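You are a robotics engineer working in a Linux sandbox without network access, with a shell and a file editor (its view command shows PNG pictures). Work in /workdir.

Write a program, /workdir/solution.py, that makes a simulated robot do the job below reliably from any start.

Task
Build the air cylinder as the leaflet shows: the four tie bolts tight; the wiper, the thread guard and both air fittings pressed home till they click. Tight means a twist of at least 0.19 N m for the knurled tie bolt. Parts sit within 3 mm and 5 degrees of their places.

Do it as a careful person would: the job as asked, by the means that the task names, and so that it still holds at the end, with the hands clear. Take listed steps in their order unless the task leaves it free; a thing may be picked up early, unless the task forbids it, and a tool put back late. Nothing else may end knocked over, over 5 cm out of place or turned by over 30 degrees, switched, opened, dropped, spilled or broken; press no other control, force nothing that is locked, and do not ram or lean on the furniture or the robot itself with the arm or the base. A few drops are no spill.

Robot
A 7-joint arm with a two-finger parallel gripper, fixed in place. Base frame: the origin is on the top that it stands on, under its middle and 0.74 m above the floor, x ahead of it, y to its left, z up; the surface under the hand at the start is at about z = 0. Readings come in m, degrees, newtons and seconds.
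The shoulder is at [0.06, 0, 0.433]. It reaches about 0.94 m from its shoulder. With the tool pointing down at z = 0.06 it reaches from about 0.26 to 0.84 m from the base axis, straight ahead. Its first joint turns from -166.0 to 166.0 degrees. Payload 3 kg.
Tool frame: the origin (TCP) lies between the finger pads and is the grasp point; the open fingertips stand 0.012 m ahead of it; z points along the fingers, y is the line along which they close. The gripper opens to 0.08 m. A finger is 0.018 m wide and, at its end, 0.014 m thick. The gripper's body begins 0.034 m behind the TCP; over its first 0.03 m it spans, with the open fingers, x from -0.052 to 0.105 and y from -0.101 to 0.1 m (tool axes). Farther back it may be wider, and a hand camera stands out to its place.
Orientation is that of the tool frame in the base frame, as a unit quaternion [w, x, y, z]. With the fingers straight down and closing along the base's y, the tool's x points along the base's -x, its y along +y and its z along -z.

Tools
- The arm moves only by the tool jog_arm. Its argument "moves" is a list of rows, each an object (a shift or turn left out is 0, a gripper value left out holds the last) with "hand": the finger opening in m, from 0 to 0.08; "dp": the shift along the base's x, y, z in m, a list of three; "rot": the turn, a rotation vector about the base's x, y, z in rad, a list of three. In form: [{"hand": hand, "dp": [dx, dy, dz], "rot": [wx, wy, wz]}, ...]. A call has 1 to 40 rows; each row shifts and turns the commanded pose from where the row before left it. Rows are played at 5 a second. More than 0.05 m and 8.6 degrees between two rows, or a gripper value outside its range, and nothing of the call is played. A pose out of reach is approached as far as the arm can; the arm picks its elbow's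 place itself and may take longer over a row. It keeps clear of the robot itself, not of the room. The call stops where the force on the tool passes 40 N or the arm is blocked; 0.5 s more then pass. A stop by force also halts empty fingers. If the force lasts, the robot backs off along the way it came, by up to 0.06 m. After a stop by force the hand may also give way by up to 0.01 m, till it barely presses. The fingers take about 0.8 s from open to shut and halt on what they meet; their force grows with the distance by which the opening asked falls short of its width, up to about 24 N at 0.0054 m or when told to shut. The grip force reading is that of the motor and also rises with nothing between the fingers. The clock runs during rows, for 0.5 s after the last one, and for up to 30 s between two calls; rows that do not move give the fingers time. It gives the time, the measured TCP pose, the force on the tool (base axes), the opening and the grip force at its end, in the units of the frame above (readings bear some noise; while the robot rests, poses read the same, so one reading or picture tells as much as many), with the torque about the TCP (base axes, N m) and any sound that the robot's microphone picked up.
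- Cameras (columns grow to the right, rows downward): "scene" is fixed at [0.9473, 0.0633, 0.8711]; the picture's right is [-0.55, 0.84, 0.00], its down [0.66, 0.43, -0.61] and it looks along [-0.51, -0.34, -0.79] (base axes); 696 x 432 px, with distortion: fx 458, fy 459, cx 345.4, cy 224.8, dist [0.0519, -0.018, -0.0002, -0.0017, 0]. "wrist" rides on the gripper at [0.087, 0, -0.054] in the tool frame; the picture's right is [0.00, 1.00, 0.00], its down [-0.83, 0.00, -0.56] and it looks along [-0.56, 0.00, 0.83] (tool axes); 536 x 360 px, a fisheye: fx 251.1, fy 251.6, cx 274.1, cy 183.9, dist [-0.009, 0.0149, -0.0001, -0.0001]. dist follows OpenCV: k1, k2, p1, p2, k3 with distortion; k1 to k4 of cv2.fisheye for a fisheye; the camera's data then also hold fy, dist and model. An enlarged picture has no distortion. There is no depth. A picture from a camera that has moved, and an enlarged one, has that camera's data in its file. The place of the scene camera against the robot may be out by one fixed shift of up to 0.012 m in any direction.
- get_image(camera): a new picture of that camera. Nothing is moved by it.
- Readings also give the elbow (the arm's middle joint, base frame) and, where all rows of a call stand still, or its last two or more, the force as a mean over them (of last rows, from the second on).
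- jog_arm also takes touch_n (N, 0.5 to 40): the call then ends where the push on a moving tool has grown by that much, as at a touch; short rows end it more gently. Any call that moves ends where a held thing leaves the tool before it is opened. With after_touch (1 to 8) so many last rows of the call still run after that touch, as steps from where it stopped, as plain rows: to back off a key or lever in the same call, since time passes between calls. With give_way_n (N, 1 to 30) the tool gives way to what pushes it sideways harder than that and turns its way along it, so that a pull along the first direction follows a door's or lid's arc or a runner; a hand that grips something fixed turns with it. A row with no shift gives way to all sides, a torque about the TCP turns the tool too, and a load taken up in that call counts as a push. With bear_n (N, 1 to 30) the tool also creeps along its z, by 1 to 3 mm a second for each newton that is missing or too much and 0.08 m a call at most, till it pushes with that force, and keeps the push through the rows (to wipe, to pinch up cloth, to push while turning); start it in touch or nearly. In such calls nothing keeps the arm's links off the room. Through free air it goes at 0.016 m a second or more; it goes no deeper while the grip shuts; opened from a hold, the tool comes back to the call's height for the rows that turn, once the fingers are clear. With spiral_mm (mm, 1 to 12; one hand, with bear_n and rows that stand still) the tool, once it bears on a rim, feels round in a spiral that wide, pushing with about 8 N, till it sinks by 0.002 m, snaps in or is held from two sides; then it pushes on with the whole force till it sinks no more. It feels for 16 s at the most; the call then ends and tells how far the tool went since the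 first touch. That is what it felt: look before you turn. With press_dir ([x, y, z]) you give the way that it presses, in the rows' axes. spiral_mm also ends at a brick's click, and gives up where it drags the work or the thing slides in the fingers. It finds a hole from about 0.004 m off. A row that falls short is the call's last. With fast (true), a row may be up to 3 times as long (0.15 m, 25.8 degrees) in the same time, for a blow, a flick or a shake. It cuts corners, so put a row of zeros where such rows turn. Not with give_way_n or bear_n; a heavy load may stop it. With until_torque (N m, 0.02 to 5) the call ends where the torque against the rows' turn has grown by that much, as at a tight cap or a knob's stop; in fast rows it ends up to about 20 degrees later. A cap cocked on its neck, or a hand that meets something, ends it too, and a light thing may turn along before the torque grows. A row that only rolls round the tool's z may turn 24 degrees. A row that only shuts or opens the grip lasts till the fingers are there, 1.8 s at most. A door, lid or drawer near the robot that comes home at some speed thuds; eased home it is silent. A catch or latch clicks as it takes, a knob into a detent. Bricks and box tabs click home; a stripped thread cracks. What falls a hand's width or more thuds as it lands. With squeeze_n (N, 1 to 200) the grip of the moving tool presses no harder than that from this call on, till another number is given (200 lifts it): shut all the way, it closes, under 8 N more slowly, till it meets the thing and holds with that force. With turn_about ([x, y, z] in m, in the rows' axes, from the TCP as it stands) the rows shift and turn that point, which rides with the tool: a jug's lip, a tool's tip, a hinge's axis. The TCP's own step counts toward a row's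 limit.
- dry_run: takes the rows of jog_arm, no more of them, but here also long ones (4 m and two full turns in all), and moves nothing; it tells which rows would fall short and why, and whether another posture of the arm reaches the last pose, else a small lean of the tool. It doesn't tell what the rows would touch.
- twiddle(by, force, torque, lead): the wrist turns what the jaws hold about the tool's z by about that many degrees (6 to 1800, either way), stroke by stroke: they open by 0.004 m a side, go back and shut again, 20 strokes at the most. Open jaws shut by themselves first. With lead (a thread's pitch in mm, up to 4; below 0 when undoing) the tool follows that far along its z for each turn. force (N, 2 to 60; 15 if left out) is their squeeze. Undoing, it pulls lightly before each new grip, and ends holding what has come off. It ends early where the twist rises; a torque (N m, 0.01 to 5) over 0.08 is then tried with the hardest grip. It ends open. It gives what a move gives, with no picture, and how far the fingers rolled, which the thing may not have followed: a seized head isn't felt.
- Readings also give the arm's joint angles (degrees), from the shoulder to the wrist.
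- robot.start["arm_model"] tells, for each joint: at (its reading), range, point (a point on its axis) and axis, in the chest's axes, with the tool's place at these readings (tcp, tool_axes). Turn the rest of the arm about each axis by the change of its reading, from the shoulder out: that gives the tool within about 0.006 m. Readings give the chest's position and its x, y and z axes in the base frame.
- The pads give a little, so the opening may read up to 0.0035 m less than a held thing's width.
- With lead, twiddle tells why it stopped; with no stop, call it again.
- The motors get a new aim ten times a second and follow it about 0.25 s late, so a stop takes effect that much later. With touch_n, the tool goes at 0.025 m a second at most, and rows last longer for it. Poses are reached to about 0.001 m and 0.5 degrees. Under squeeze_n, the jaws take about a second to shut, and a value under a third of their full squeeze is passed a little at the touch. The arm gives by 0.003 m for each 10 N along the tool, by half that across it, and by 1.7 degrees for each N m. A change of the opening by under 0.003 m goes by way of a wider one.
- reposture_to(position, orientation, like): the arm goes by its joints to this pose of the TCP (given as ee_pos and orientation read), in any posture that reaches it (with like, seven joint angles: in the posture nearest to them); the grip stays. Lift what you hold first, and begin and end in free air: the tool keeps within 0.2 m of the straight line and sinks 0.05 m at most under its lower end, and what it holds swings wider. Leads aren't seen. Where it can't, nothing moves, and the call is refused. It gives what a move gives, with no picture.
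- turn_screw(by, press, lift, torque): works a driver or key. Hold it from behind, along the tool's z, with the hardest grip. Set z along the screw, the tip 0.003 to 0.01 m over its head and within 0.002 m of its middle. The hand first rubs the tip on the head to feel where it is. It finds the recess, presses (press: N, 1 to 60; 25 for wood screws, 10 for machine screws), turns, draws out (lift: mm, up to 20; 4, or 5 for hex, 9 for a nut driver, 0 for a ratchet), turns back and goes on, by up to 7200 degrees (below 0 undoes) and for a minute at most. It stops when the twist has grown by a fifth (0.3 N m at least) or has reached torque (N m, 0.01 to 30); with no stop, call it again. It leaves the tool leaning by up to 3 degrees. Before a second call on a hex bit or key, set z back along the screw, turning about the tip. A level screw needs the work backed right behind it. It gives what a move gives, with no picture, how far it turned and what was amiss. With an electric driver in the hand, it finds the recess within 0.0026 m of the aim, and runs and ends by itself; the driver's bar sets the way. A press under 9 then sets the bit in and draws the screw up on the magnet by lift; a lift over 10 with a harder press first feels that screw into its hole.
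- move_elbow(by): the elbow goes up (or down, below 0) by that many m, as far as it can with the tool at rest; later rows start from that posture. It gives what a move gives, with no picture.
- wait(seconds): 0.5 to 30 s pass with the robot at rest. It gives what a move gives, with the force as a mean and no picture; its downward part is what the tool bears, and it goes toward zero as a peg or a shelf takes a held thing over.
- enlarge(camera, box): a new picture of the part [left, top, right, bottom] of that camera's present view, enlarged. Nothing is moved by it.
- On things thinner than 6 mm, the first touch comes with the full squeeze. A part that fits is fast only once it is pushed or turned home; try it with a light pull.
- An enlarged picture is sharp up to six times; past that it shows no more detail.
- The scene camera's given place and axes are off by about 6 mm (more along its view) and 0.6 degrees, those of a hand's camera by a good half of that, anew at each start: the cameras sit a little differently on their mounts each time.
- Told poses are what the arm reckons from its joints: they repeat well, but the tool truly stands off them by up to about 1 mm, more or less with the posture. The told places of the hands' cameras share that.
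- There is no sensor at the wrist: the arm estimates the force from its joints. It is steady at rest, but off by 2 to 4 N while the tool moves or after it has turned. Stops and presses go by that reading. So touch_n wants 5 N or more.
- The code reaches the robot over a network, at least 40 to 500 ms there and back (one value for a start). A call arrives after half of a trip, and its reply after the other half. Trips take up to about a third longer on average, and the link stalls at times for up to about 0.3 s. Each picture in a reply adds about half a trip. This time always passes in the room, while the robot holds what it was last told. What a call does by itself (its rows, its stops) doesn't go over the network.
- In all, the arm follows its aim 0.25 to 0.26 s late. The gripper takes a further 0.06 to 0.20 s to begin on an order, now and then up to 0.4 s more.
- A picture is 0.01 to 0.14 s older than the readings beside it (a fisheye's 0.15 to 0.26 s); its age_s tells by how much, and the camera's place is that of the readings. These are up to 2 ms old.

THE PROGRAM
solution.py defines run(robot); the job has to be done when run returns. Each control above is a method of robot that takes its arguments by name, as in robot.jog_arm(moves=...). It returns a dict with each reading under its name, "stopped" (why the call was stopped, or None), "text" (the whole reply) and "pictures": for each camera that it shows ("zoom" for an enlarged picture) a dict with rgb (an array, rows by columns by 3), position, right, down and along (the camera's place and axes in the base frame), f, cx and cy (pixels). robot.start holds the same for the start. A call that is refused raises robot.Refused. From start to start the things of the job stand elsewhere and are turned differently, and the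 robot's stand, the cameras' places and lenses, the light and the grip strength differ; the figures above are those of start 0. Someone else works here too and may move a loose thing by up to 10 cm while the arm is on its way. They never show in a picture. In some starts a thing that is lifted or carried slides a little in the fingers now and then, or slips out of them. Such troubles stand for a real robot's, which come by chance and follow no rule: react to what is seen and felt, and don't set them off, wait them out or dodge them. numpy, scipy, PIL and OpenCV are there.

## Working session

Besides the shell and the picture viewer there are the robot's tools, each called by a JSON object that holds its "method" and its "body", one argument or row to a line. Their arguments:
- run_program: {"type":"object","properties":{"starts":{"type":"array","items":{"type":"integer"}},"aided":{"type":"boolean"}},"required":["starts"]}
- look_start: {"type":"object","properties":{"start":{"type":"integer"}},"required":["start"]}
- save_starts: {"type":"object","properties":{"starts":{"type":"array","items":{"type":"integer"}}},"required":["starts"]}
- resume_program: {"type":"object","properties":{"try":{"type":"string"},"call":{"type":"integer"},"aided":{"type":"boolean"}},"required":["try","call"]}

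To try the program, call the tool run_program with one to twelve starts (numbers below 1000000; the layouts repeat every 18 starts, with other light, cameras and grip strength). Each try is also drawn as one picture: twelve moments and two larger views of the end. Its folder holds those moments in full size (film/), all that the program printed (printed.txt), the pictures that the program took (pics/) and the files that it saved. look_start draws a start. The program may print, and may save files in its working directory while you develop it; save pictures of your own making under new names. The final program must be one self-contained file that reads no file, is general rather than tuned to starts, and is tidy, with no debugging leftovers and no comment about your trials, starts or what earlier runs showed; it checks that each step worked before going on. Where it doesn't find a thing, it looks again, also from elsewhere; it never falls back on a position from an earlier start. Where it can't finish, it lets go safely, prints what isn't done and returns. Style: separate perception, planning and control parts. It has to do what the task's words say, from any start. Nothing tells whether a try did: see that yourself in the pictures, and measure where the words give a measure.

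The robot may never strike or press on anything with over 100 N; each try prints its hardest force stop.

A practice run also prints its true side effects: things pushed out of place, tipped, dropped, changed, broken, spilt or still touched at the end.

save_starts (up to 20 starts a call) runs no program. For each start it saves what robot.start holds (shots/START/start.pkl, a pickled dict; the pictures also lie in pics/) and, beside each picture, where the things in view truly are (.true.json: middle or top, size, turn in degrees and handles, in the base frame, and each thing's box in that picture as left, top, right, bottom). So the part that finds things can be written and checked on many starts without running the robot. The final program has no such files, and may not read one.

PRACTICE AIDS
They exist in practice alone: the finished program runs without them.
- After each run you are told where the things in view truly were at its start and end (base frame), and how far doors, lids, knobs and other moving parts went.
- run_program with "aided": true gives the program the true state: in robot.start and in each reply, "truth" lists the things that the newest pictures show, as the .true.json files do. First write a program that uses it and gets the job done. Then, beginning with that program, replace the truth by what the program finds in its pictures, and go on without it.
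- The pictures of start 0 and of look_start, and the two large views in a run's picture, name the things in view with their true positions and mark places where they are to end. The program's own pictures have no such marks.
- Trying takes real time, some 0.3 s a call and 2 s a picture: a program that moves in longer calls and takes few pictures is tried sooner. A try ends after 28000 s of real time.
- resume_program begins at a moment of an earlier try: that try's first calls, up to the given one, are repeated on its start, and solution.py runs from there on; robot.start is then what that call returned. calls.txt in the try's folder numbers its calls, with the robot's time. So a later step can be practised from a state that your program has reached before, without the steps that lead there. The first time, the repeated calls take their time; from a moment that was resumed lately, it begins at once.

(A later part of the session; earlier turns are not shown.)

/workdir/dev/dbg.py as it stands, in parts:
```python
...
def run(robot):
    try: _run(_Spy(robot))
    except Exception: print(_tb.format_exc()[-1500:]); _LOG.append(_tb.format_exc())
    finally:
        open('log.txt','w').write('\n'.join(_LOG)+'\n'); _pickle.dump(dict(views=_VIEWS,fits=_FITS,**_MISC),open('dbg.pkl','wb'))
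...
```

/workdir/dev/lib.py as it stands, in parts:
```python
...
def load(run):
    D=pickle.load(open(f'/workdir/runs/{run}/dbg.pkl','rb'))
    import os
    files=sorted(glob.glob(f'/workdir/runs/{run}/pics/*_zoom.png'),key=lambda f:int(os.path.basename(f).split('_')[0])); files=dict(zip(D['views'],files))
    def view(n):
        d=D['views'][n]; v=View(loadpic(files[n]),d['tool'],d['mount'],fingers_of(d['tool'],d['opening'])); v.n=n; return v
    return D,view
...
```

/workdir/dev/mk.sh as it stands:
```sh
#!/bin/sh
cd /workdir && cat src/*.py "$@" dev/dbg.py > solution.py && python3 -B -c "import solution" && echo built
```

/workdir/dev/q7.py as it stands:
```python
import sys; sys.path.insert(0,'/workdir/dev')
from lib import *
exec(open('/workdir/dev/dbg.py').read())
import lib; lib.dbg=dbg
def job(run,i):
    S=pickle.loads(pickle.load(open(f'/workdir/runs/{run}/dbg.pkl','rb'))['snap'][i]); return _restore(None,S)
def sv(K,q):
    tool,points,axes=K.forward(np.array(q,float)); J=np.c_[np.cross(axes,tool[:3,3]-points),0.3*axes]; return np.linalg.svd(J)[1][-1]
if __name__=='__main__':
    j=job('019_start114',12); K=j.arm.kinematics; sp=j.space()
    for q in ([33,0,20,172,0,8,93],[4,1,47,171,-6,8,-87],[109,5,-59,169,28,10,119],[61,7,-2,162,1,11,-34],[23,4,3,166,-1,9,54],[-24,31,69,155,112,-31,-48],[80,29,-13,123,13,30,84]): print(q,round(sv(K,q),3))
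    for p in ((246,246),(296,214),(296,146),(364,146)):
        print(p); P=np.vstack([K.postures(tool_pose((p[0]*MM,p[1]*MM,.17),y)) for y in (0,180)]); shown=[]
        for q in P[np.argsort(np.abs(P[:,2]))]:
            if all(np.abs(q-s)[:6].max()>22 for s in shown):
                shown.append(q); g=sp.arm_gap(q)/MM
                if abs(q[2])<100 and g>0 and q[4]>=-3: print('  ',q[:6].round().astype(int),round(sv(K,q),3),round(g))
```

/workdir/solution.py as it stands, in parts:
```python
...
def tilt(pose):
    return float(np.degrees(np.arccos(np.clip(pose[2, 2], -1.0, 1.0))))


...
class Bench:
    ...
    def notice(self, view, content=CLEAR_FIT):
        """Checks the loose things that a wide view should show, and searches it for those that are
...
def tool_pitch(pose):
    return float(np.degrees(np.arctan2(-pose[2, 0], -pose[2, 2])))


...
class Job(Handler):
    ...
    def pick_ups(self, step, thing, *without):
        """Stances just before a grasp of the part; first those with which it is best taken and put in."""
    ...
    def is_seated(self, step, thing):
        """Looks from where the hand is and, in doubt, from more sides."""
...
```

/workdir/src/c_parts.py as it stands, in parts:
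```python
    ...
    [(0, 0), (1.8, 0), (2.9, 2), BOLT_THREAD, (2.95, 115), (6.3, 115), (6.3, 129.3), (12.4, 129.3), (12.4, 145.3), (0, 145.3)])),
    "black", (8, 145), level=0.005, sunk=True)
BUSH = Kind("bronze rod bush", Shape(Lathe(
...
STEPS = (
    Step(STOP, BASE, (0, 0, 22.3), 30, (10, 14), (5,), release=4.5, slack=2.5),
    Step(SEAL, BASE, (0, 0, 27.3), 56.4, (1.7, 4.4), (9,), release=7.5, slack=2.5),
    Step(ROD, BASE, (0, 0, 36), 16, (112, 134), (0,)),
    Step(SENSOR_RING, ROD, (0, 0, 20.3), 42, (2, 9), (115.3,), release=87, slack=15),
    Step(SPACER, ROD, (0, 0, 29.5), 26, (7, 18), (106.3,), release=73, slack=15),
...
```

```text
truly, at the end (base frame, m): barrel seal middle [0.492, 0.17, 0.012], turned -99.0 degrees; yellow end stop middle [0.671, 0.081, 0.007], turned 106.0 degrees; cylinder barrel middle [0.793, 0.081, 0.045], turned 148.0 degrees; piston rod middle [0.356, 0.123, 0.075], turned -107.0 degrees; sensor ring middle [0.736, 0.215, 0.005], turned -125.0 degrees; stroke spacer middle [0.633, 0.009, 0.009], turned 68.0 degrees; bumper ring middle [0.832, 0.151, 0.005], turned 60.0 degrees; cylinder head middle [0.539, -0.101, 0.021], turned 70.0 degrees; bronze rod bush middle [0.113, -0.173, 0.014], turned 158.0 degrees; knurled tie bolt middle [0.376, -0.354, 0.077], turned -153.0 degrees; knurled tie bolt middle [0.32, -0.382, 0.077], turned -153.0 degrees; knurled tie bolt middle [0.269, -0.408, 0.077], turned -153.0 degrees; knurled tie bolt middle [0.213, -0.436, 0.077], turned -153.0 degrees; rod wiper middle [0.067, -0.238, 0.009], turned 13.0 degrees; red thread guard middle [0.611, 0.3, 0.01], turned 4.0 degrees; green air fitting middle [0.322, -0.315, 0.045], turned -153.0 degrees
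Traceback (most recent call last):
  File "solution.py", line 2089, in run
    try: _run(_Spy(robot))
         ~~~~^^^^^^^^^^^^^
  File "solution.py", line 2048, in run
    Job(robot).run()
    ~~~~~~~~~~~~~~^^
  File "solution.py", line 2035, in run
    self.persist("looking round", self.prepare)
    ~~~~~~~~~~~~^^^^^^^^^^^^^^^^^^^^^^^^^^^^^^^
  File "solution.py", line 2007, in persist
    return action(*arguments)
  File "solution.py", line 2000, in prepare
    self.bench.notice(view, 0.8)
    ~~~~~~~~~~~~~~~~~^^^^^^^^^^^
  File "solution.py", line 826, in notice
    for pose in overhead.search(kind, 4 + 2 * len(alike)):
                ~~~~~~~~~~~~~~~^^^^^^^^^^^^^^^^^^^^^^^^^^
  File "solution.py", line 605, in search
    rims, whole = kind.shape.rims(kind.face[1] * MM), (slice(0, None), slice(0, None))
                  ~~~~~~~~~~~~~~~^^^^^^^^^^^^^^^^^^^
  File "solution.py", line 240, in rims
    return rows[np.linspace(0, len(rows) - 1, 71).astype(int)]
           ~~~~^^^^^^^^^^^^^^^^^^^^^^^^^^^^^^^^^^^^^^^^^^^^^^^
IndexError: index 0 is out of bounds for axis 0 with size 0

start 162: the program ran to its end; ended at 55 s after 29 calls; force stops 0; side effects: none; picture: runs/023_start162/film.png
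truly, at the start (base frame, m): barrel seal middle [0.505, -0.178, 0.012], turned -179.0 degrees; yellow end stop middle [0.591, -0.311, 0.007], turned 67.0 degrees; cylinder barrel middle [0.395, -0.448, 0.045], turned -4.0 degrees; piston rod middle [0.784, -0.301, 0.075], turned -168.0 degrees; sensor ring middle [0.671, -0.472, 0.005], turned 78.0 degrees; stroke spacer middle [0.506, -0.079, 0.009], turned 67.0 degrees; bumper ring middle [0.73, -0.228, 0.005], turned -95.0 degrees; cylinder head middle [0.359, -0.16, 0.021], turned -158.0 degrees; bronze rod bush middle [-0.008, -0.422, 0.014], turned -109.0 degrees; knurled tie bolt middle [0.26, -0.41, 0.077], turned -167.0 degrees; knurled tie bolt middle [0.199, -0.423, 0.077], turned -167.0 degrees; knurled tie bolt middle [0.143, -0.437, 0.077], turned -167.0 degrees; knurled tie bolt middle [0.082, -0.45, 0.077], turned -167.0 degrees; rod wiper middle [0.18, -0.267, 0.009], turned 95.0 degrees; red thread guard middle [0.507, -0.46, 0.01], turned -45.0 degrees; green air fitting middle [0.217, -0.359, 0.045], turned -167.0 degrees
truly, at the end (base frame, m): barrel seal middle [0.505, -0.178, 0.012], turned -179.0 degrees; yellow end stop middle [0.591, -0.311, 0.007], turned 67.0 degrees; cylinder barrel middle [0.395, -0.448, 0.045], turned -4.0 degrees; piston rod middle [0.784, -0.301, 0.075], turned -168.0 degrees; sensor ring middle [0.671, -0.472, 0.005], turned 78.0 degrees; stroke spacer middle [0.506, -0.079, 0.009], turned 67.0 degrees; bumper ring middle [0.73, -0.228, 0.005], turned -95.0 degrees; cylinder head middle [0.359, -0.16, 0.021], turned -158.0 degrees; bronze rod bush middle [-0.008, -0.422, 0.014], turned -109.0 degrees; knurled tie bolt middle [0.26, -0.41, 0.077], turned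 -167.0 degrees; knurled tie bolt middle [0.199, -0.423, 0.077], turned -167.0 degrees; knurled tie bolt middle [0.143, -0.437, 0.077], turned -167.0 degrees; knurled tie bolt middle [0.082, -0.45, 0.077], turned -167.0 degrees; rod wiper middle [0.18, -0.267, 0.009], turned 95.0 degrees; red thread guard middle [0.507, -0.46, 0.01], turned -45.0 degrees; green air fitting middle [0.217, -0.359, 0.045], turned -167.0 degrees
Traceback (most recent call last):
  File "solution.py", line 2089, in run
    try: _run(_Spy(robot))
         ~~~~^^^^^^^^^^^^^
  File "solution.py", line 2048, in run
    Job(robot).run()
    ~~~~~~~~~~~~~~^^
  File "solution.py", line 2035, in run
    self.persist("looking round", self.prepare)
    ~~~~~~~~~~~~^^^^^^^^^^^^^^^^^^^^^^^^^^^^^^^
  File "solution.py", line 2007, in persist
    return action(*arguments)
  File "solution.py", line 2000, in prepare
    self.bench.notice(view, 0.8)
    ~~~~~~~~~~~~~~~~~^^^^^^^^^^^
  File "solution.py", line 826, in notice
    for pose in overhead.search(kind, 4 + 2 * len(alike)):
                ~~~~~~~~~~~~~~~^^^^^^^^^^^^^^^^^^^^^^^^^^
  File "solution.py", line 605, in search
    rims, whole = kind.shape.rims(kind.face[1] * MM), (slice(0, None), slice(0, None))
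                  ~~~~~~~~~~~~~~~^^^^^^^^^^^^^^^^^^^
  File "solution.py", line 240, in rims
    return rows[np.linspace(0, len(rows) - 1, 71).astype(int)]
           ~~~~^^^^^^^^^^^^^^^^^^^^^^^^^^^^^^^^^^^^^^^^^^^^^^^
IndexError: index 0 is out of bounds for axis 0 with size 0

start 163: the program ran to its end; ended at 61 s after 29 calls; force stops 0; side effects: none; picture: runs/023_start163/film.png
truly, at the start (base frame, m): barrel seal middle [0.144, 0.618, 0.012], turned -122.0 degrees; yellow end stop middle [0.036, 0.673, 0.007], turned 37.0 degrees; cylinder barrel middle [0.434, 0.646, 0.045], turned 66.0 degrees; piston rod middle [0.358, 0.785, 0.075], turned 151.0 degrees; sensor ring middle [0.167, 0.8, 0.005], turned 117.0 degrees; stroke spacer middle [0.314, 0.664, 0.009], turned -71.0 degrees; bumper ring middle [0.494, 0.486, 0.005], turned 81.0 degrees; cylinder head middle [0.146, 0.462, 0.021], turned -24.0 degrees; bronze rod bush middle [0.48, 0.222, 0.014], turned 127.0 degrees; knurled tie bolt middle [0.411, 0.272, 0.077], turned -107.0 degrees; knurled tie bolt middle [0.391, 0.213, 0.077], turned -107.0 degrees; knurled tie bolt middle [0.375, 0.157, 0.077], turned -107.0 degrees; knurled tie bolt middle [0.356, 0.098, 0.077], turned -107.0 degrees; rod wiper middle [0.561, 0.14, 0.009], turned -39.0 degrees; red thread guard middle [0.248, 0.727, 0.01], turned -13.0 degrees; green air fitting middle [0.344, 0.26, 0.045], turned -107.0 degrees
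truly, at the end (base frame, m): barrel seal middle [0.144, 0.618, 0.012], turned -122.0 degrees; yellow end stop middle [0.036, 0.673, 0.007], turned 37.0 degrees; cylinder barrel middle [0.434, 0.646, 0.045], turned 66.0 degrees; piston rod middle [0.358, 0.785, 0.075], turned 151.0 degrees; sensor ring middle [0.167, 0.8, 0.005], turned 117.0 degrees; stroke spacer middle [0.314, 0.664, 0.009], turned -71.0 degrees; bumper ring middle [0.494, 0.486, 0.005], turned 81.0 degrees; cylinder head middle [0.146, 0.462, 0.021], turned -24.0 degrees; bronze rod bush middle [0.48, 0.222, 0.014], turned 127.0 degrees; knurled tie bolt middle [0.411, 0.272, 0.077], turned -107.0 degrees; knurled tie bolt middle [0.391, 0.213, 0.077], turned -107.0 degrees; knurled tie bolt middle [0.375, 0.157, 0.077], turned -107.0 degrees; knurled tie bolt middle [0.356, 0.098, 0.077], turned -107.0 degrees; rod wiper middle [0.561, 0.14, 0.009], turned -39.0 degrees; red thread guard middle [0.248, 0.727, 0.01], turned -13.0 degrees; green air fitting middle [0.344, 0.26, 0.045], turned -107.0 degrees
Traceback (most recent call last):
  File "solution.py", line 2089, in run
    try: _run(_Spy(robot))
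         ~~~~^^^^^^^^^^^^^
  File "solution.py", line 2048, in run
    Job(robot).run()
    ~~~~~~~~~~~~~~^^
  File "solution.py", line 2035, in run
    self.persist("looking round", self.prepare)
    ~~~~~~~~~~~~^^^^^^^^^^^^^^^^^^^^^^^^^^^^^^^
  File "solution.py", line 2007, in persist
    return action(*arguments)
  File "solution.py", line 2000, in prepare
    self.bench.notice(view, 0.8)
    ~~~~~~~~~~~~~~~~~^^^^^^^^^^^
  File "solution.py", line 826, in notice
    for pose in overhead.search(kind, 4 + 2 * len(alike)):
                ~~~~~~~~~~~~~~~^^^^^^^^^^^^^^^^^^^^^^^^^^
  File "solution.py", line 605, in search
    rims, whole = kind.shape.rims(kind.face[1] * MM), (slice(0, None), slice(0, None))
                  ~~~~~~~~~~~~~~~^^^^^^^^^^^^^^^^^^^
  File "solution.py", line 240, in rims
    return rows[np.linspace(0, len(rows) - 1, 71).astype(int)]
           ~~~~^^^^^^^^^^^^^^^^^^^^^^^^^^^^^^^^^^^^^^^^^^^^^^^
IndexError: index 0 is out of bounds for axis 0 with size 0

start 164: the program ran to its end; ended at 60 s after 29 calls; force stops 0; side effects: none; picture: runs/023_start164/film.png
truly, at the start (base frame, m): barrel seal middle [0.263, 0.469, 0.012], turned -130.0 degrees; yellow end stop middle [0.289, 0.731, 0.007], turned 128.0 degrees; cylinder barrel middle [0.431, 0.179, 0.045], turned -123.0 degrees; piston rod middle [0.377, 0.471, 0.075], turned 115.0 degrees; sensor ring middle [0.145, 0.284, 0.005], turned 23.0 degrees; stroke spacer middle [0.395, 0.276, 0.009], turned -176.0 degrees; bumper ring middle [0.393, 0.57, 0.005], turned -69.0 degrees; cylinder head middle [0.238, 0.078, 0.021], turned 30.0 degrees; bronze rod bush middle [0.451, -0.192, 0.014], turned -53.0 degrees; knurled tie bolt middle [0.432, 0.063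, 0.077], turned -94.0 degrees; knurled tie bolt middle [0.428, 0.0, 0.077], turned -94.0 degrees; knurled tie bolt middle [0.425, -0.057, 0.077], turned -94.0 degrees; knurled tie bolt middle [0.42, -0.119, 0.077], turned -94.0 degrees; rod wiper middle [0.218, -0.105, 0.009], turned -32.0 degrees; red thread guard middle [0.427, 0.627, 0.01], turned 146.0 degrees; green air fitting middle [0.371, 0.036, 0.045], turned -94.0 degrees
truly, at the end (base frame, m): barrel seal middle [0.263, 0.469, 0.012], turned -130.0 degrees; yellow end stop middle [0.289, 0.731, 0.007], turned 128.0 degrees; cylinder barrel middle [0.431, 0.179, 0.045], turned -123.0 degrees; piston rod middle [0.377, 0.471, 0.075], turned 115.0 degrees; sensor ring middle [0.145, 0.284, 0.005], turned 23.0 degrees; stroke spacer middle [0.395, 0.276, 0.009], turned -176.0 degrees; bumper ring middle [0.393, 0.57, 0.005], turned -69.0 degrees; cylinder head middle [0.238, 0.078, 0.021], turned 30.0 degrees; bronze rod bush middle [0.451, -0.192, 0.014], turned -53.0 degrees; knurled tie bolt middle [0.432, 0.063, 0.077], turned -94.0 degrees; knurled tie bolt middle [0.428, 0.0, 0.077], turned -94.0 degrees; knurled tie bolt middle [0.425, -0.057, 0.077], turned -94.0 degrees; knurled tie bolt middle [0.42, -0.119, 0.077], turned -94.0 degrees; rod wiper middle [0.218, -0.105, 0.009], turned -32.0 degrees; red thread guard middle [0.427, 0.627, 0.01], turned 146.0 degrees; green air fitting middle [0.371, 0.036, 0.045], turned -94.0 degrees
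Traceback (most recent call last):
  File "solution.py", line 2089, in run
    try: _run(_Spy(robot))
         ~~~~^^^^^^^^^^^^^
  File "solution.py", line 2048, in run
    Job(robot).run()
    ~~~~~~~~~~~~~~^^
  File "solution.py", line 2035, in run
    self.persist("looking round", self.prepare)
    ~~~~~~~~~~~~^^^^^^^^^^^^^^^^^^^^^^^^^^^^^^^
  File "solution.py", line 2007, in persist
    return action(*arguments)
  File "solution.py", line 2000, in prepare
    self.bench.notice(view, 0.8)
    ~~~~~~~~~~~~~~~~~^^^^^^^^^^^
  File "solution.py", line 826, in notice
    for pose in overhead.search(kind, 4 + 2 * len(alike)):
                ~~~~~~~~~~~~~~~^^^^^^^^^^^^^^^^^^^^^^^^^^
  File "solution.py", line 605, in search
    rims, whole = kind.shape.rims(kind.face[1] * MM), (slice(0, None), slice(0, None))
                  ~~~~~~~~~~~~~~~^^^^^^^^^^^^^^^^^^^
  File "solution.py", line 240, in rims
    return rows[np.linspace(0, len(rows) - 1, 71).astype(int)]
           ~~~~^^^^^^^^^^^^^^^^^^^^^^^^^^^^^^^^^^^^^^^^^^^^^^^
IndexError: index 0 is out of bounds for axis 0 with size 0

start 165: the program ran to its end; ended at 62 s after 29 calls; force stops 0; side effects: none; picture: runs/023_start165/film.png
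truly, at the start (base frame, m): barrel seal middle [0.28, 0.506, 0.012], turned -105.0 degrees; yellow end stop middle [0.193, 0.373, 0.007], turned 66.0 degrees; cylinder barrel middle [0.448, 0.533, 0.045], turned -180.0 degrees; piston rod middle [0.515, 0.664, 0.075], turned -62.0 degrees; sensor ring middle [0.415, 0.645, 0.005], turned -3.0 degrees; stroke spacer middle [0.484, 0.321, 0.009], turned 133.0 degrees; bumper ring middle [0.185, 0.633, 0.005], turned 137.0 degrees; cylinder head middle [0.468, 0.227, 0.021], turned -3.0 degrees; bronze rod bush middle [0.179, 0.261, 0.014], turned -71.0 degrees; knurled tie bolt middle [0.438, 0.131, 0.077], turned -92.0 degrees; knurled tie bolt middle [0.435, 0.068, 0.077], turned -92.0 degrees; knurled tie bolt middle [0.434, 0.011, 0.077], turned -92.0 degrees; knurled tie bolt middle [0.431, -0.052, 0.077], turned -92.0 degrees; rod wiper middle [0.61, -0.015, 0.009], turned -60.0 degrees; red thread guard middle [0.156, 0.447, 0.01], turned 180.0 degrees; green air fitting middle [0.377, 0.102, 0.045], turned -92.0 degrees
truly, at the end (base frame, m): barrel seal middle [0.28, 0.506, 0.012], turned -105.0 degrees; yellow end stop middle [0.193, 0.373, 0.007], turned 66.0 degrees; cylinder barrel middle [0.448, 0.533, 0.045], turned -180.0 degrees; piston rod middle [0.515, 0.664, 0.075], turned -62.0 degrees; sensor ring middle [0.415, 0.645, 0.005], turned -3.0 degrees; stroke spacer middle [0.484, 0.321, 0.009], turned 133.0 degrees; bumper ring middle [0.185, 0.633, 0.005], turned 137.0 degrees; cylinder head middle [0.468, 0.227, 0.021], turned -3.0 degrees; bronze rod bush middle [0.179, 0.261, 0.014], turned -71.0 degrees; knurled tie bolt middle [0.438, 0.131, 0.077], turned -92.0 degrees; knurled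 tie bolt middle [0.435, 0.068, 0.077], turned -92.0 degrees; knurled tie bolt middle [0.434, 0.011, 0.077], turned -92.0 degrees; knurled tie bolt middle [0.431, -0.052, 0.077], turned -92.0 degrees; rod wiper middle [0.61, -0.015, 0.009], turned -60.0 degrees; red thread guard middle [0.156, 0.447, 0.01], turned 180.0 degrees; green air fitting middle [0.377, 0.102, 0.045], turned -92.0 degrees
Traceback (most recent call last):
  File "solution.py", line 2089, in run
    try: _run(_Spy(robot))
         ~~~~^^^^^^^^^^^^^
  File "solution.py", line 2048, in run
    Job(robot).run()
    ~~~~~~~~~~~~~~^^
  File "solution.py", line 2035, in run
    self.persist("looking round", self.prepare)
    ~~~~~~~~~~~~^^^^^^^^^^^^^^^^^^^^^^^^^^^^^^^
  File "solution.py", line 2007, in persist
    return action(*arguments)
  File "solution.py", line 2000, in prepare
    self.bench.notice(view, 0.8)
    ~~~~~~~~~~~~~~~~~^^^^^^^^^^^
  File "solution.py", line 826, in notice
    for pose in overhead.search(kind, 4 + 2 * len(alike)):
                ~~~~~~~~~~~~~~~^^^^^^^^^^^^^^^^^^^^^^^^^^
  File "solution.py", line 605, in search
    rims, whole = kind.shape.rims(kind.face[1] * MM), (slice(0, None), slice(0, None))
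                  ~~~~~~~~~~~~~~~^^^^^^^^^^^^^^^^^^^
  File "solution.py", line 240, in rims
    return rows[np.linspace(0, len(rows) - 1, 71).astype(int)]
           ~~~~^^^^^^^^^^^^^^^^^^^^^^^^^^^^^^^^^^^^^^^^^^^^^^^
IndexError: index 0 is out of bounds for axis 0 with size 0

start 166: the program ran to its end; ended at 55 s after 29 calls; force stops 0; side effects: none; picture: runs/023_start166/film.png
truly, at the start (base frame, m): barrel seal middle [0.25, 0.558, 0.012], turned -88.0 degrees; yellow end stop middle [0.168, 0.667, 0.007], turned 170.0 degrees; cylinder barrel middle [0.375, 0.686, 0.045], turned 100.0 degrees; piston rod middle [0.065, 0.697, 0.075], turned 5.0 degrees; sensor ring middle [0.476, 0.52, 0.005], turned 53.0 degrees; stroke spacer middle [0.372, 0.605, 0.009], turned 93.0 degrees; bumper ring middle [0.548, 0.621, 0.005], turned -50.0 degrees; cylinder head middle [0.127, 0.333, 0.021], turned 50.0 degrees; bronze rod bush middle [0.331, 0.186, 0.014], turned -78.0 degrees; knurled tie bolt middle [0.454, 0.202, 0.077], turned -82.0 degrees; knurled tie bolt middle [0.461, 0.14, 0.077], turned -82.0 degrees; knurled tie bolt middle [0.47, 0.083, 0.077], turned -82.0 degrees; knurled tie bolt middle [0.477, 0.021, 0.077], turned -82.0 degrees; rod wiper middle [0.191, 0.007, 0.009], turned 0.0 degrees; red thread guard middle [0.15, 0.567, 0.01], turned 2.0 degrees; green air fitting middle [0.399, 0.164, 0.045], turned -82.0 degrees
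truly, at the end (base frame, m): barrel seal middle [0.25, 0.558, 0.012], turned -88.0 degrees; yellow end stop middle [0.168, 0.667, 0.007], turned 170.0 degrees; cylinder barrel middle [0.375, 0.686, 0.045], turned 100.0 degrees; piston rod middle [0.065, 0.697, 0.075], turned 5.0 degrees; sensor ring middle [0.476, 0.52, 0.005], turned 53.0 degrees; stroke spacer middle [0.372, 0.605, 0.009], turned 93.0 degrees; bumper ring middle [0.548, 0.621, 0.005], turned -50.0 degrees; cylinder head middle [0.127, 0.333, 0.021], turned 50.0 degrees; bronze rod bush middle [0.331, 0.186, 0.014], turned -78.0 degrees; knurled tie bolt middle [0.454, 0.202, 0.077], turned -82.0 degrees; knurled tie bolt middle [0.461, 0.14, 0.077], turned -82.0 degrees; knurled tie bolt middle [0.47, 0.083, 0.077], turned -82.0 degrees; knurled tie bolt middle [0.477, 0.021, 0.077], turned -82.0 degrees; rod wiper middle [0.191, 0.007, 0.009], turned 0.0 degrees; red thread guard middle [0.15, 0.567, 0.01], turned 2.0 degrees; green air fitting middle [0.399, 0.164, 0.045], turned -82.0 degrees
Traceback (most recent call last):
  File "solution.py", line 2089, in run
    try: _run(_Spy(robot))
         ~~~~^^^^^^^^^^^^^
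  File "solution.py", line 2048, in run
    Job(robot).run()
    ~~~~~~~~~~~~~~^^
  File "solution.py", line 2035, in run
    self.persist("looking round", self.prepare)
    ~~~~~~~~~~~~^^^^^^^^^^^^^^^^^^^^^^^^^^^^^^^
  File "solution.py", line 2007, in persist
    return action(*arguments)
  File "solution.py", line 2000, in prepare
    self.bench.notice(view, 0.8)
    ~~~~~~~~~~~~~~~~~^^^^^^^^^^^
  File "solution.py", line 826, in notice
    for pose in overhead.search(kind, 4 + 2 * len(alike)):
                ~~~~~~~~~~~~~~~^^^^^^^^^^^^^^^^^^^^^^^^^^
  File "solution.py", line 605, in search
    rims, whole = kind.shape.rims(kind.face[1] * MM), (slice(0, None), slice(0, None))
                  ~~~~~~~~~~~~~~~^^^^^^^^^^^^^^^^^^^
  File "solution.py", line 240, in rims
    return rows[np.linspace(0, len(rows) - 1, 71).astype(int)]
           ~~~~^^^^^^^^^^^^^^^^^^^^^^^^^^^^^^^^^^^^^^^^^^^^^^^
IndexError: index 0 is out of bounds for axis 0 with size 0

start 167: the program ran to its end; ended at 57 s after 29 calls; force stops 0; side effects: none; picture: runs/023_start167/film.png
truly, at the start (base frame, m): barrel seal middle [0.601, 0.151, 0.012], turned -112.0 degrees; yellow end stop middle [0.297, -0.102, 0.007], turned -81.0 degrees; cylinder barrel middle [0.34, 0.183, 0.045], turned 166.0 degrees; piston rod middle [0.717, 0.118, 0.075], turned 25.0 degrees; sensor ring middle [0.495, -0.146, 0.005], turned -10.0 degrees; stroke spacer middle [0.321, 0.047, 0.009], turned -172.0 degrees; bumper ring middle [0.736, 0.228, 0.005], turned 10.0 degrees; cylinder head middle [0.197, -0.056, 0.021], turned -138.0 degrees; bronze rod bush middle [0.152, -0.248, 0.014], turned 111.0 degrees; knurled tie bolt middle [0.392, -0.308, 0.077], turned -151.0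 degrees; knurled tie bolt middle [0.337, -0.338, 0.077], turned -151.0 degrees; knurled tie bolt middle [0.287, -0.367, 0.077], turned -151.0 degrees; knurled tie bolt middle [0.232, -0.396, 0.077], turned -151.0 degrees; rod wiper middle [0.311, -0.534, 0.009], turned -144.0 degrees; red thread guard middle [0.609, -0.077, 0.01], turned 93.0 degrees; green air fitting middle [0.335, -0.271, 0.045], turned -151.0 degrees
truly, at the end (base frame, m): barrel seal middle [0.601, 0.151, 0.012], turned -112.0 degrees; yellow end stop middle [0.297, -0.102, 0.007], turned -81.0 degrees; cylinder barrel middle [0.34, 0.183, 0.045], turned 166.0 degrees; piston rod middle [0.717, 0.118, 0.075], turned 25.0 degrees; sensor ring middle [0.495, -0.146, 0.005], turned -10.0 degrees; stroke spacer middle [0.321, 0.047, 0.009], turned -172.0 degrees; bumper ring middle [0.736, 0.228, 0.005], turned 10.0 degrees; cylinder head middle [0.197, -0.056, 0.021], turned -138.0 degrees; bronze rod bush middle [0.152, -0.248, 0.014], turned 111.0 degrees; knurled tie bolt middle [0.392, -0.308, 0.077], turned -151.0 degrees; knurled tie bolt middle [0.337, -0.338, 0.077], turned -151.0 degrees; knurled tie bolt middle [0.287, -0.367, 0.077], turned -151.0 degrees; knurled tie bolt middle [0.232, -0.396, 0.077], turned -151.0 degrees; rod wiper middle [0.311, -0.534, 0.009], turned -144.0 degrees; red thread guard middle [0.609, -0.077, 0.01], turned 93.0 degrees; green air fitting middle [0.335, -0.271, 0.045], turned -151.0 degrees
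Traceback (most recent call last):
  File "solution.py", line 2089, in run
    try: _run(_Spy(robot))
         ~~~~^^^^^^^^^^^^^
  File "solution.py", line 2048, in run
    Job(robot).run()
    ~~~~~~~~~~~~~~^^
  File "solution.py", line 2035, in run
    self.persist("looking round", self.prepare)
    ~~~~~~~~~~~~^^^^^^^^^^^^^^^^^^^^^^^^^^^^^^^
  File "solution.py", line 2007, in persist
    return action(*arguments)
  File "solution.py", line 2000, in prepare
    self.bench.notice(view, 0.8)
    ~~~~~~~~~~~~~~~~~^^^^^^^^^^^
  File "solution.py", line 826, in notice
    for pose in overhead.search(kind, 4 + 2 * len(alike)):
                ~~~~~~~~~~~~~~~^^^^^^^^^^^^^^^^^^^^^^^^^^
  File "solution.py", line 605, in search
    rims, whole = kind.shape.rims(kind.face[1] * MM), (slice(0, None), slice(0, None))
                  ~~~~~~~~~~~~~~~^^^^^^^^^^^^^^^^^^^
  File "solution.py", line 240, in rims
    return rows[np.linspace(0, len(rows) - 1, 71).astype(int)]
           ~~~~^^^^^^^^^^^^^^^^^^^^^^^^^^^^^^^^^^^^^^^^^^^^^^^
IndexError: index 0 is out of bounds for axis 0 with size 0

start 168: the program ran to its end; ended at 56 s after 29 calls; force stops 0; side effects: none; picture: runs/023_start168/film.png
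truly, at the start (base frame, m): barrel seal middle [0.314, 0.359, 0.012], turned -72.0 degrees; yellow end stop middle [0.228, 0.501, 0.007], turned -32.0 degrees; cylinder barrel middle [0.469, 0.136, 0.045], turned -87.0 degrees; piston rod middle [0.556, 0.49, 0.075], turned -137.0 degrees; sensor ring middle [0.307, 0.64, 0.005], turned 19.0 degrees; stroke spacer middle [0.159, 0.339, 0.009], turned -67.0 degrees; bumper ring middle [0.428, 0.385, 0.005], turned -134.0 degrees; cylinder head middle [0.312, -0.027, 0.021], turned -166.0 degrees; bronze rod bush middle [0.209, -0.161, 0.014], turned 112.0 degrees; knurled tie bolt middle [0.483, -0.044, 0.077], turned -84.0 degrees; knurled tie bolt middle [0.489, -0.107, 0.077], turned -84.0 degrees; knurled tie bolt middle [0.496, -0.164, 0.077], turned -84.0 degrees; knurled tie bolt middle [0.502, -0.226, 0.077], turned -84.0 degrees; rod wiper middle [0.305, -0.216, 0.009], turned 128.0 degrees; red thread guard middle [0.21, 0.427, 0.01], turned -113.0 degrees; green air fitting middle [0.427, -0.082, 0.045], turned -84.0 degrees
truly, at the end (base frame, m): barrel seal middle [0.314, 0.359, 0.012], turned -72.0 degrees; yellow end stop middle [0.228, 0.501, 0.007], turned -32.0 degrees; cylinder barrel middle [0.469, 0.136, 0.045], turned -87.0 degrees; piston rod middle [0.556, 0.49, 0.075], turned -137.0 degrees; sensor ring middle [0.307, 0.64, 0.005], turned 19.0 degrees; stroke spacer middle [0.159, 0.339, 0.009], turned -67.0 degrees; bumper ring middle [0.428, 0.385, 0.005], turned -134.0 degrees; cylinder head middle [0.312, -0.027, 0.021], turned -166.0 degrees; bronze rod bush middle [0.209, -0.161, 0.014], turned 112.0 degrees; knurled tie bolt middle [0.483, -0.044, 0.077], turned -84.0 degrees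; knurled tie bolt middle [0.489, -0.107, 0.077], turned -84.0 degrees; knurled tie bolt middle [0.496, -0.164, 0.077], turned -84.0 degrees; knurled tie bolt middle [0.502, -0.226, 0.077], turned -84.0 degrees; rod wiper middle [0.305, -0.216, 0.009], turned 128.0 degrees; red thread guard middle [0.21, 0.427, 0.01], turned -113.0 degrees; green air fitting middle [0.427, -0.082, 0.045], turned -84.0 degrees
Traceback (most recent call last):
  File "solution.py", line 2089, in run
    try: _run(_Spy(robot))
         ~~~~^^^^^^^^^^^^^
  File "solution.py", line 2048, in run
    Job(robot).run()
    ~~~~~~~~~~~~~~^^
  File "solution.py", line 2035, in run
    self.persist("looking round", self.prepare)
    ~~~~~~~~~~~~^^^^^^^^^^^^^^^^^^^^^^^^^^^^^^^
  File "solution.py", line 2007, in persist
    return action(*arguments)
  File "solution.py", line 2000, in prepare
    self.bench.notice(view, 0.8)
    ~~~~~~~~~~~~~~~~~^^^^^^^^^^^
  File "solution.py", line 826, in notice
    for pose in overhead.search(kind, 4 + 2 * len(alike)):
                ~~~~~~~~~~~~~~~^^^^^^^^^^^^^^^^^^^^^^^^^^
  File "solution.py", line 605, in search
    rims, whole = kind.shape.rims(kind.face[1] * MM), (slice(0, None), slice(0, None))
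                  ~~~~~~~~~~~~~~~^^^^^^^^^^^^^^^^^^^
  File "solution.py", line 240, in rims
    return rows[np.linspace(0, len(rows) - 1, 71).astype(int)]
           ~~~~^^^^^^^^^^^^^^^^^^^^^^^^^^^^^^^^^^^^^^^^^^^^^^^
IndexError: index 0 is out of bounds for axis 0 with size 0

start 169: the program ran to its end; ended at 59 s after 29 calls; force stops 0; side effects: none; picture: runs/023_start169/film.png
truly, at the start (base frame, m): barrel seal middle [0.327, 0.442, 0.012], turned -97.0 degrees; yellow end stop middle [0.412, 0.429, 0.007], turned -56.0 degrees; cylinder barrel middle [0.328, 0.674, 0.045], turned -12.0 degrees; piston rod middle [0.413, 0.661, 0.075], turned -45.0 degrees; sensor ring middle [0.185, 0.317, 0.005], turned -3.0 degrees; stroke spacer middle [0.48, 0.528, 0.009], turned 113.0 degrees; bumper ring middle [0.485, 0.449, 0.005], turned 120.0 degrees; cylinder head middle [0.22, 0.085, 0.021], turned -143.0 degrees; bronze rod bush middle [0.182, 0.242, 0.014], turned -16.0 degrees; knurled tie bolt middle [0.48, 0.134, 0.077], turned -80.0 degrees; knurled tie bolt middle [0.49, 0.072, 0.077], turned -80.0 degrees; knurled tie bolt middle [0.501, 0.015, 0.077], turned -80.0 degrees; knurled tie bolt middle [0.511, -0.047, 0.077], turned -80.0 degrees; rod wiper middle [0.323, -0.106, 0.009], turned 48.0 degrees; red thread guard middle [0.431, 0.537, 0.01], turned -55.0 degrees; green air fitting middle [0.426, 0.093, 0.045], turned -80.0 degrees
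truly, at the end (base frame, m): barrel seal middle [0.327, 0.442, 0.012], turned -97.0 degrees; yellow end stop middle [0.412, 0.429, 0.007], turned -56.0 degrees; cylinder barrel middle [0.328, 0.674, 0.045], turned -12.0 degrees; piston rod middle [0.413, 0.661, 0.075], turned -45.0 degrees; sensor ring middle [0.185, 0.317, 0.005], turned -3.0 degrees; stroke spacer middle [0.48, 0.528, 0.009], turned 113.0 degrees; bumper ring middle [0.485, 0.449, 0.005], turned 120.0 degrees; cylinder head middle [0.22, 0.085, 0.021], turned -143.0 degrees; bronze rod bush middle [0.182, 0.242, 0.014], turned -16.0 degrees; knurled tie bolt middle [0.48, 0.134, 0.077], turned -80.0 degrees; knurled tie bolt middle [0.49, 0.072, 0.077], turned -80.0 degrees; knurled tie bolt middle [0.501, 0.015, 0.077], turned -80.0 degrees; knurled tie bolt middle [0.511, -0.047, 0.077], turned -80.0 degrees; rod wiper middle [0.323, -0.106, 0.009], turned 48.0 degrees; red thread guard middle [0.431, 0.537, 0.01], turned -55.0 degrees; green air fitting middle [0.426, 0.093, 0.045], turned -80.0 degrees
Traceback (most recent call last):
  File "solution.py", line 2089, in run
    try: _run(_Spy(robot))
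         ~~~~^^^^^^^^^^^^^
  File "solution.py", line 2048, in run
    Job(robot).run()
    ~~~~~~~~~~~~~~^^
  File "solution.py", line 2035, in run
    self.persist("looking round", self.prepare)
    ~~~~~~~~~~~~^^^^^^^^^^^^^^^^^^^^^^^^^^^^^^^
  File "solution.py", line 2007, in persist
    return action(*arguments)
  File "solution.py", line 2000, in prepare
    self.bench.notice(view, 0.8)
    ~~~~~~~~~~~~~~~~~^^^^^^^^^^^
  File "solution.py", line 826, in notice
    for pose in overhead.search(kind, 4 + 2 * len(alike)):
                ~~~~~~~~~~~~~~~^^^^^^^^^^^^^^^^^^^^^^^^^^
  File "solution.py", line 605, in search
    rims, whole = kind.shape.rims(kind.face[1] * MM), (slice(0, None), slice(0, None))
                  ~~~~~~~~~~~~~~~^^^^^^^^^^^^^^^^^^^
  File "solution.py", line 240, in rims
    return rows[np.linspace(0, len(rows) - 1, 71).astype(int)]
           ~~~~^^^^^^^^^^^^^^^^^^^^^^^^^^^^^^^^^^^^^^^^^^^^^^^
IndexError: index 0 is out of bounds for axis 0 with size 0
```

```bash
cd /workdir; sed -i 's/"black", (8, 145), level/"black", (8, 145.3), level/' src/c_parts.py; sed -i 's/format_exc()\[-1500:\]/format_exc()[-300:]/' dev/dbg.py; cat > dev/smoke.py <<'E'
exec(open('/workdir/dev/q7.py').read().split("if __name__")[0])
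run='022_start149'; j=job(run,0); D,view=load(run); n0=_N[0]; old=[t.pose for t in j.bench.parts]
for t in j.bench.things:
    if t.loose: t.pose,t.support=None,0.
for n in [n for n in D['views'] if n<=n0][-6:]: j.bench.notice(view(n),.8)
print([round(float(t.support),2) for t in j.bench.parts])
run='022_start146'; j=job(run,9); D,view=load(run); t=j.bench.parts[9]; t.support,t.astray=0,True; it=iter((248,252,255,252,255))
j.look=lambda *a: view(next(it)); j.visit=lambda *a,**k: True
print(j.is_seated(STEPS[9],t),t.support,tilt(t.pose),[round(tool_pitch(s.pose)) for s in itertools.islice(j.pick_ups(STEPS[9],t),3)])
E
python3 dev/smoke.py && dev/mk.sh && python3 -m pyflakes solution.py 2>/dev/null | head -5
```

```text
[0.88, 0.84, 0.76, 0.88, 0.82, 0.88, 0.73, 0.8, 0.71, 0.87, 0.79, 0.75, 0.81, 0.8, 0.9, 0.86, 0.82]
False 0.5660349176745822 1.347488283576034 [0, 0, 0]
built
```

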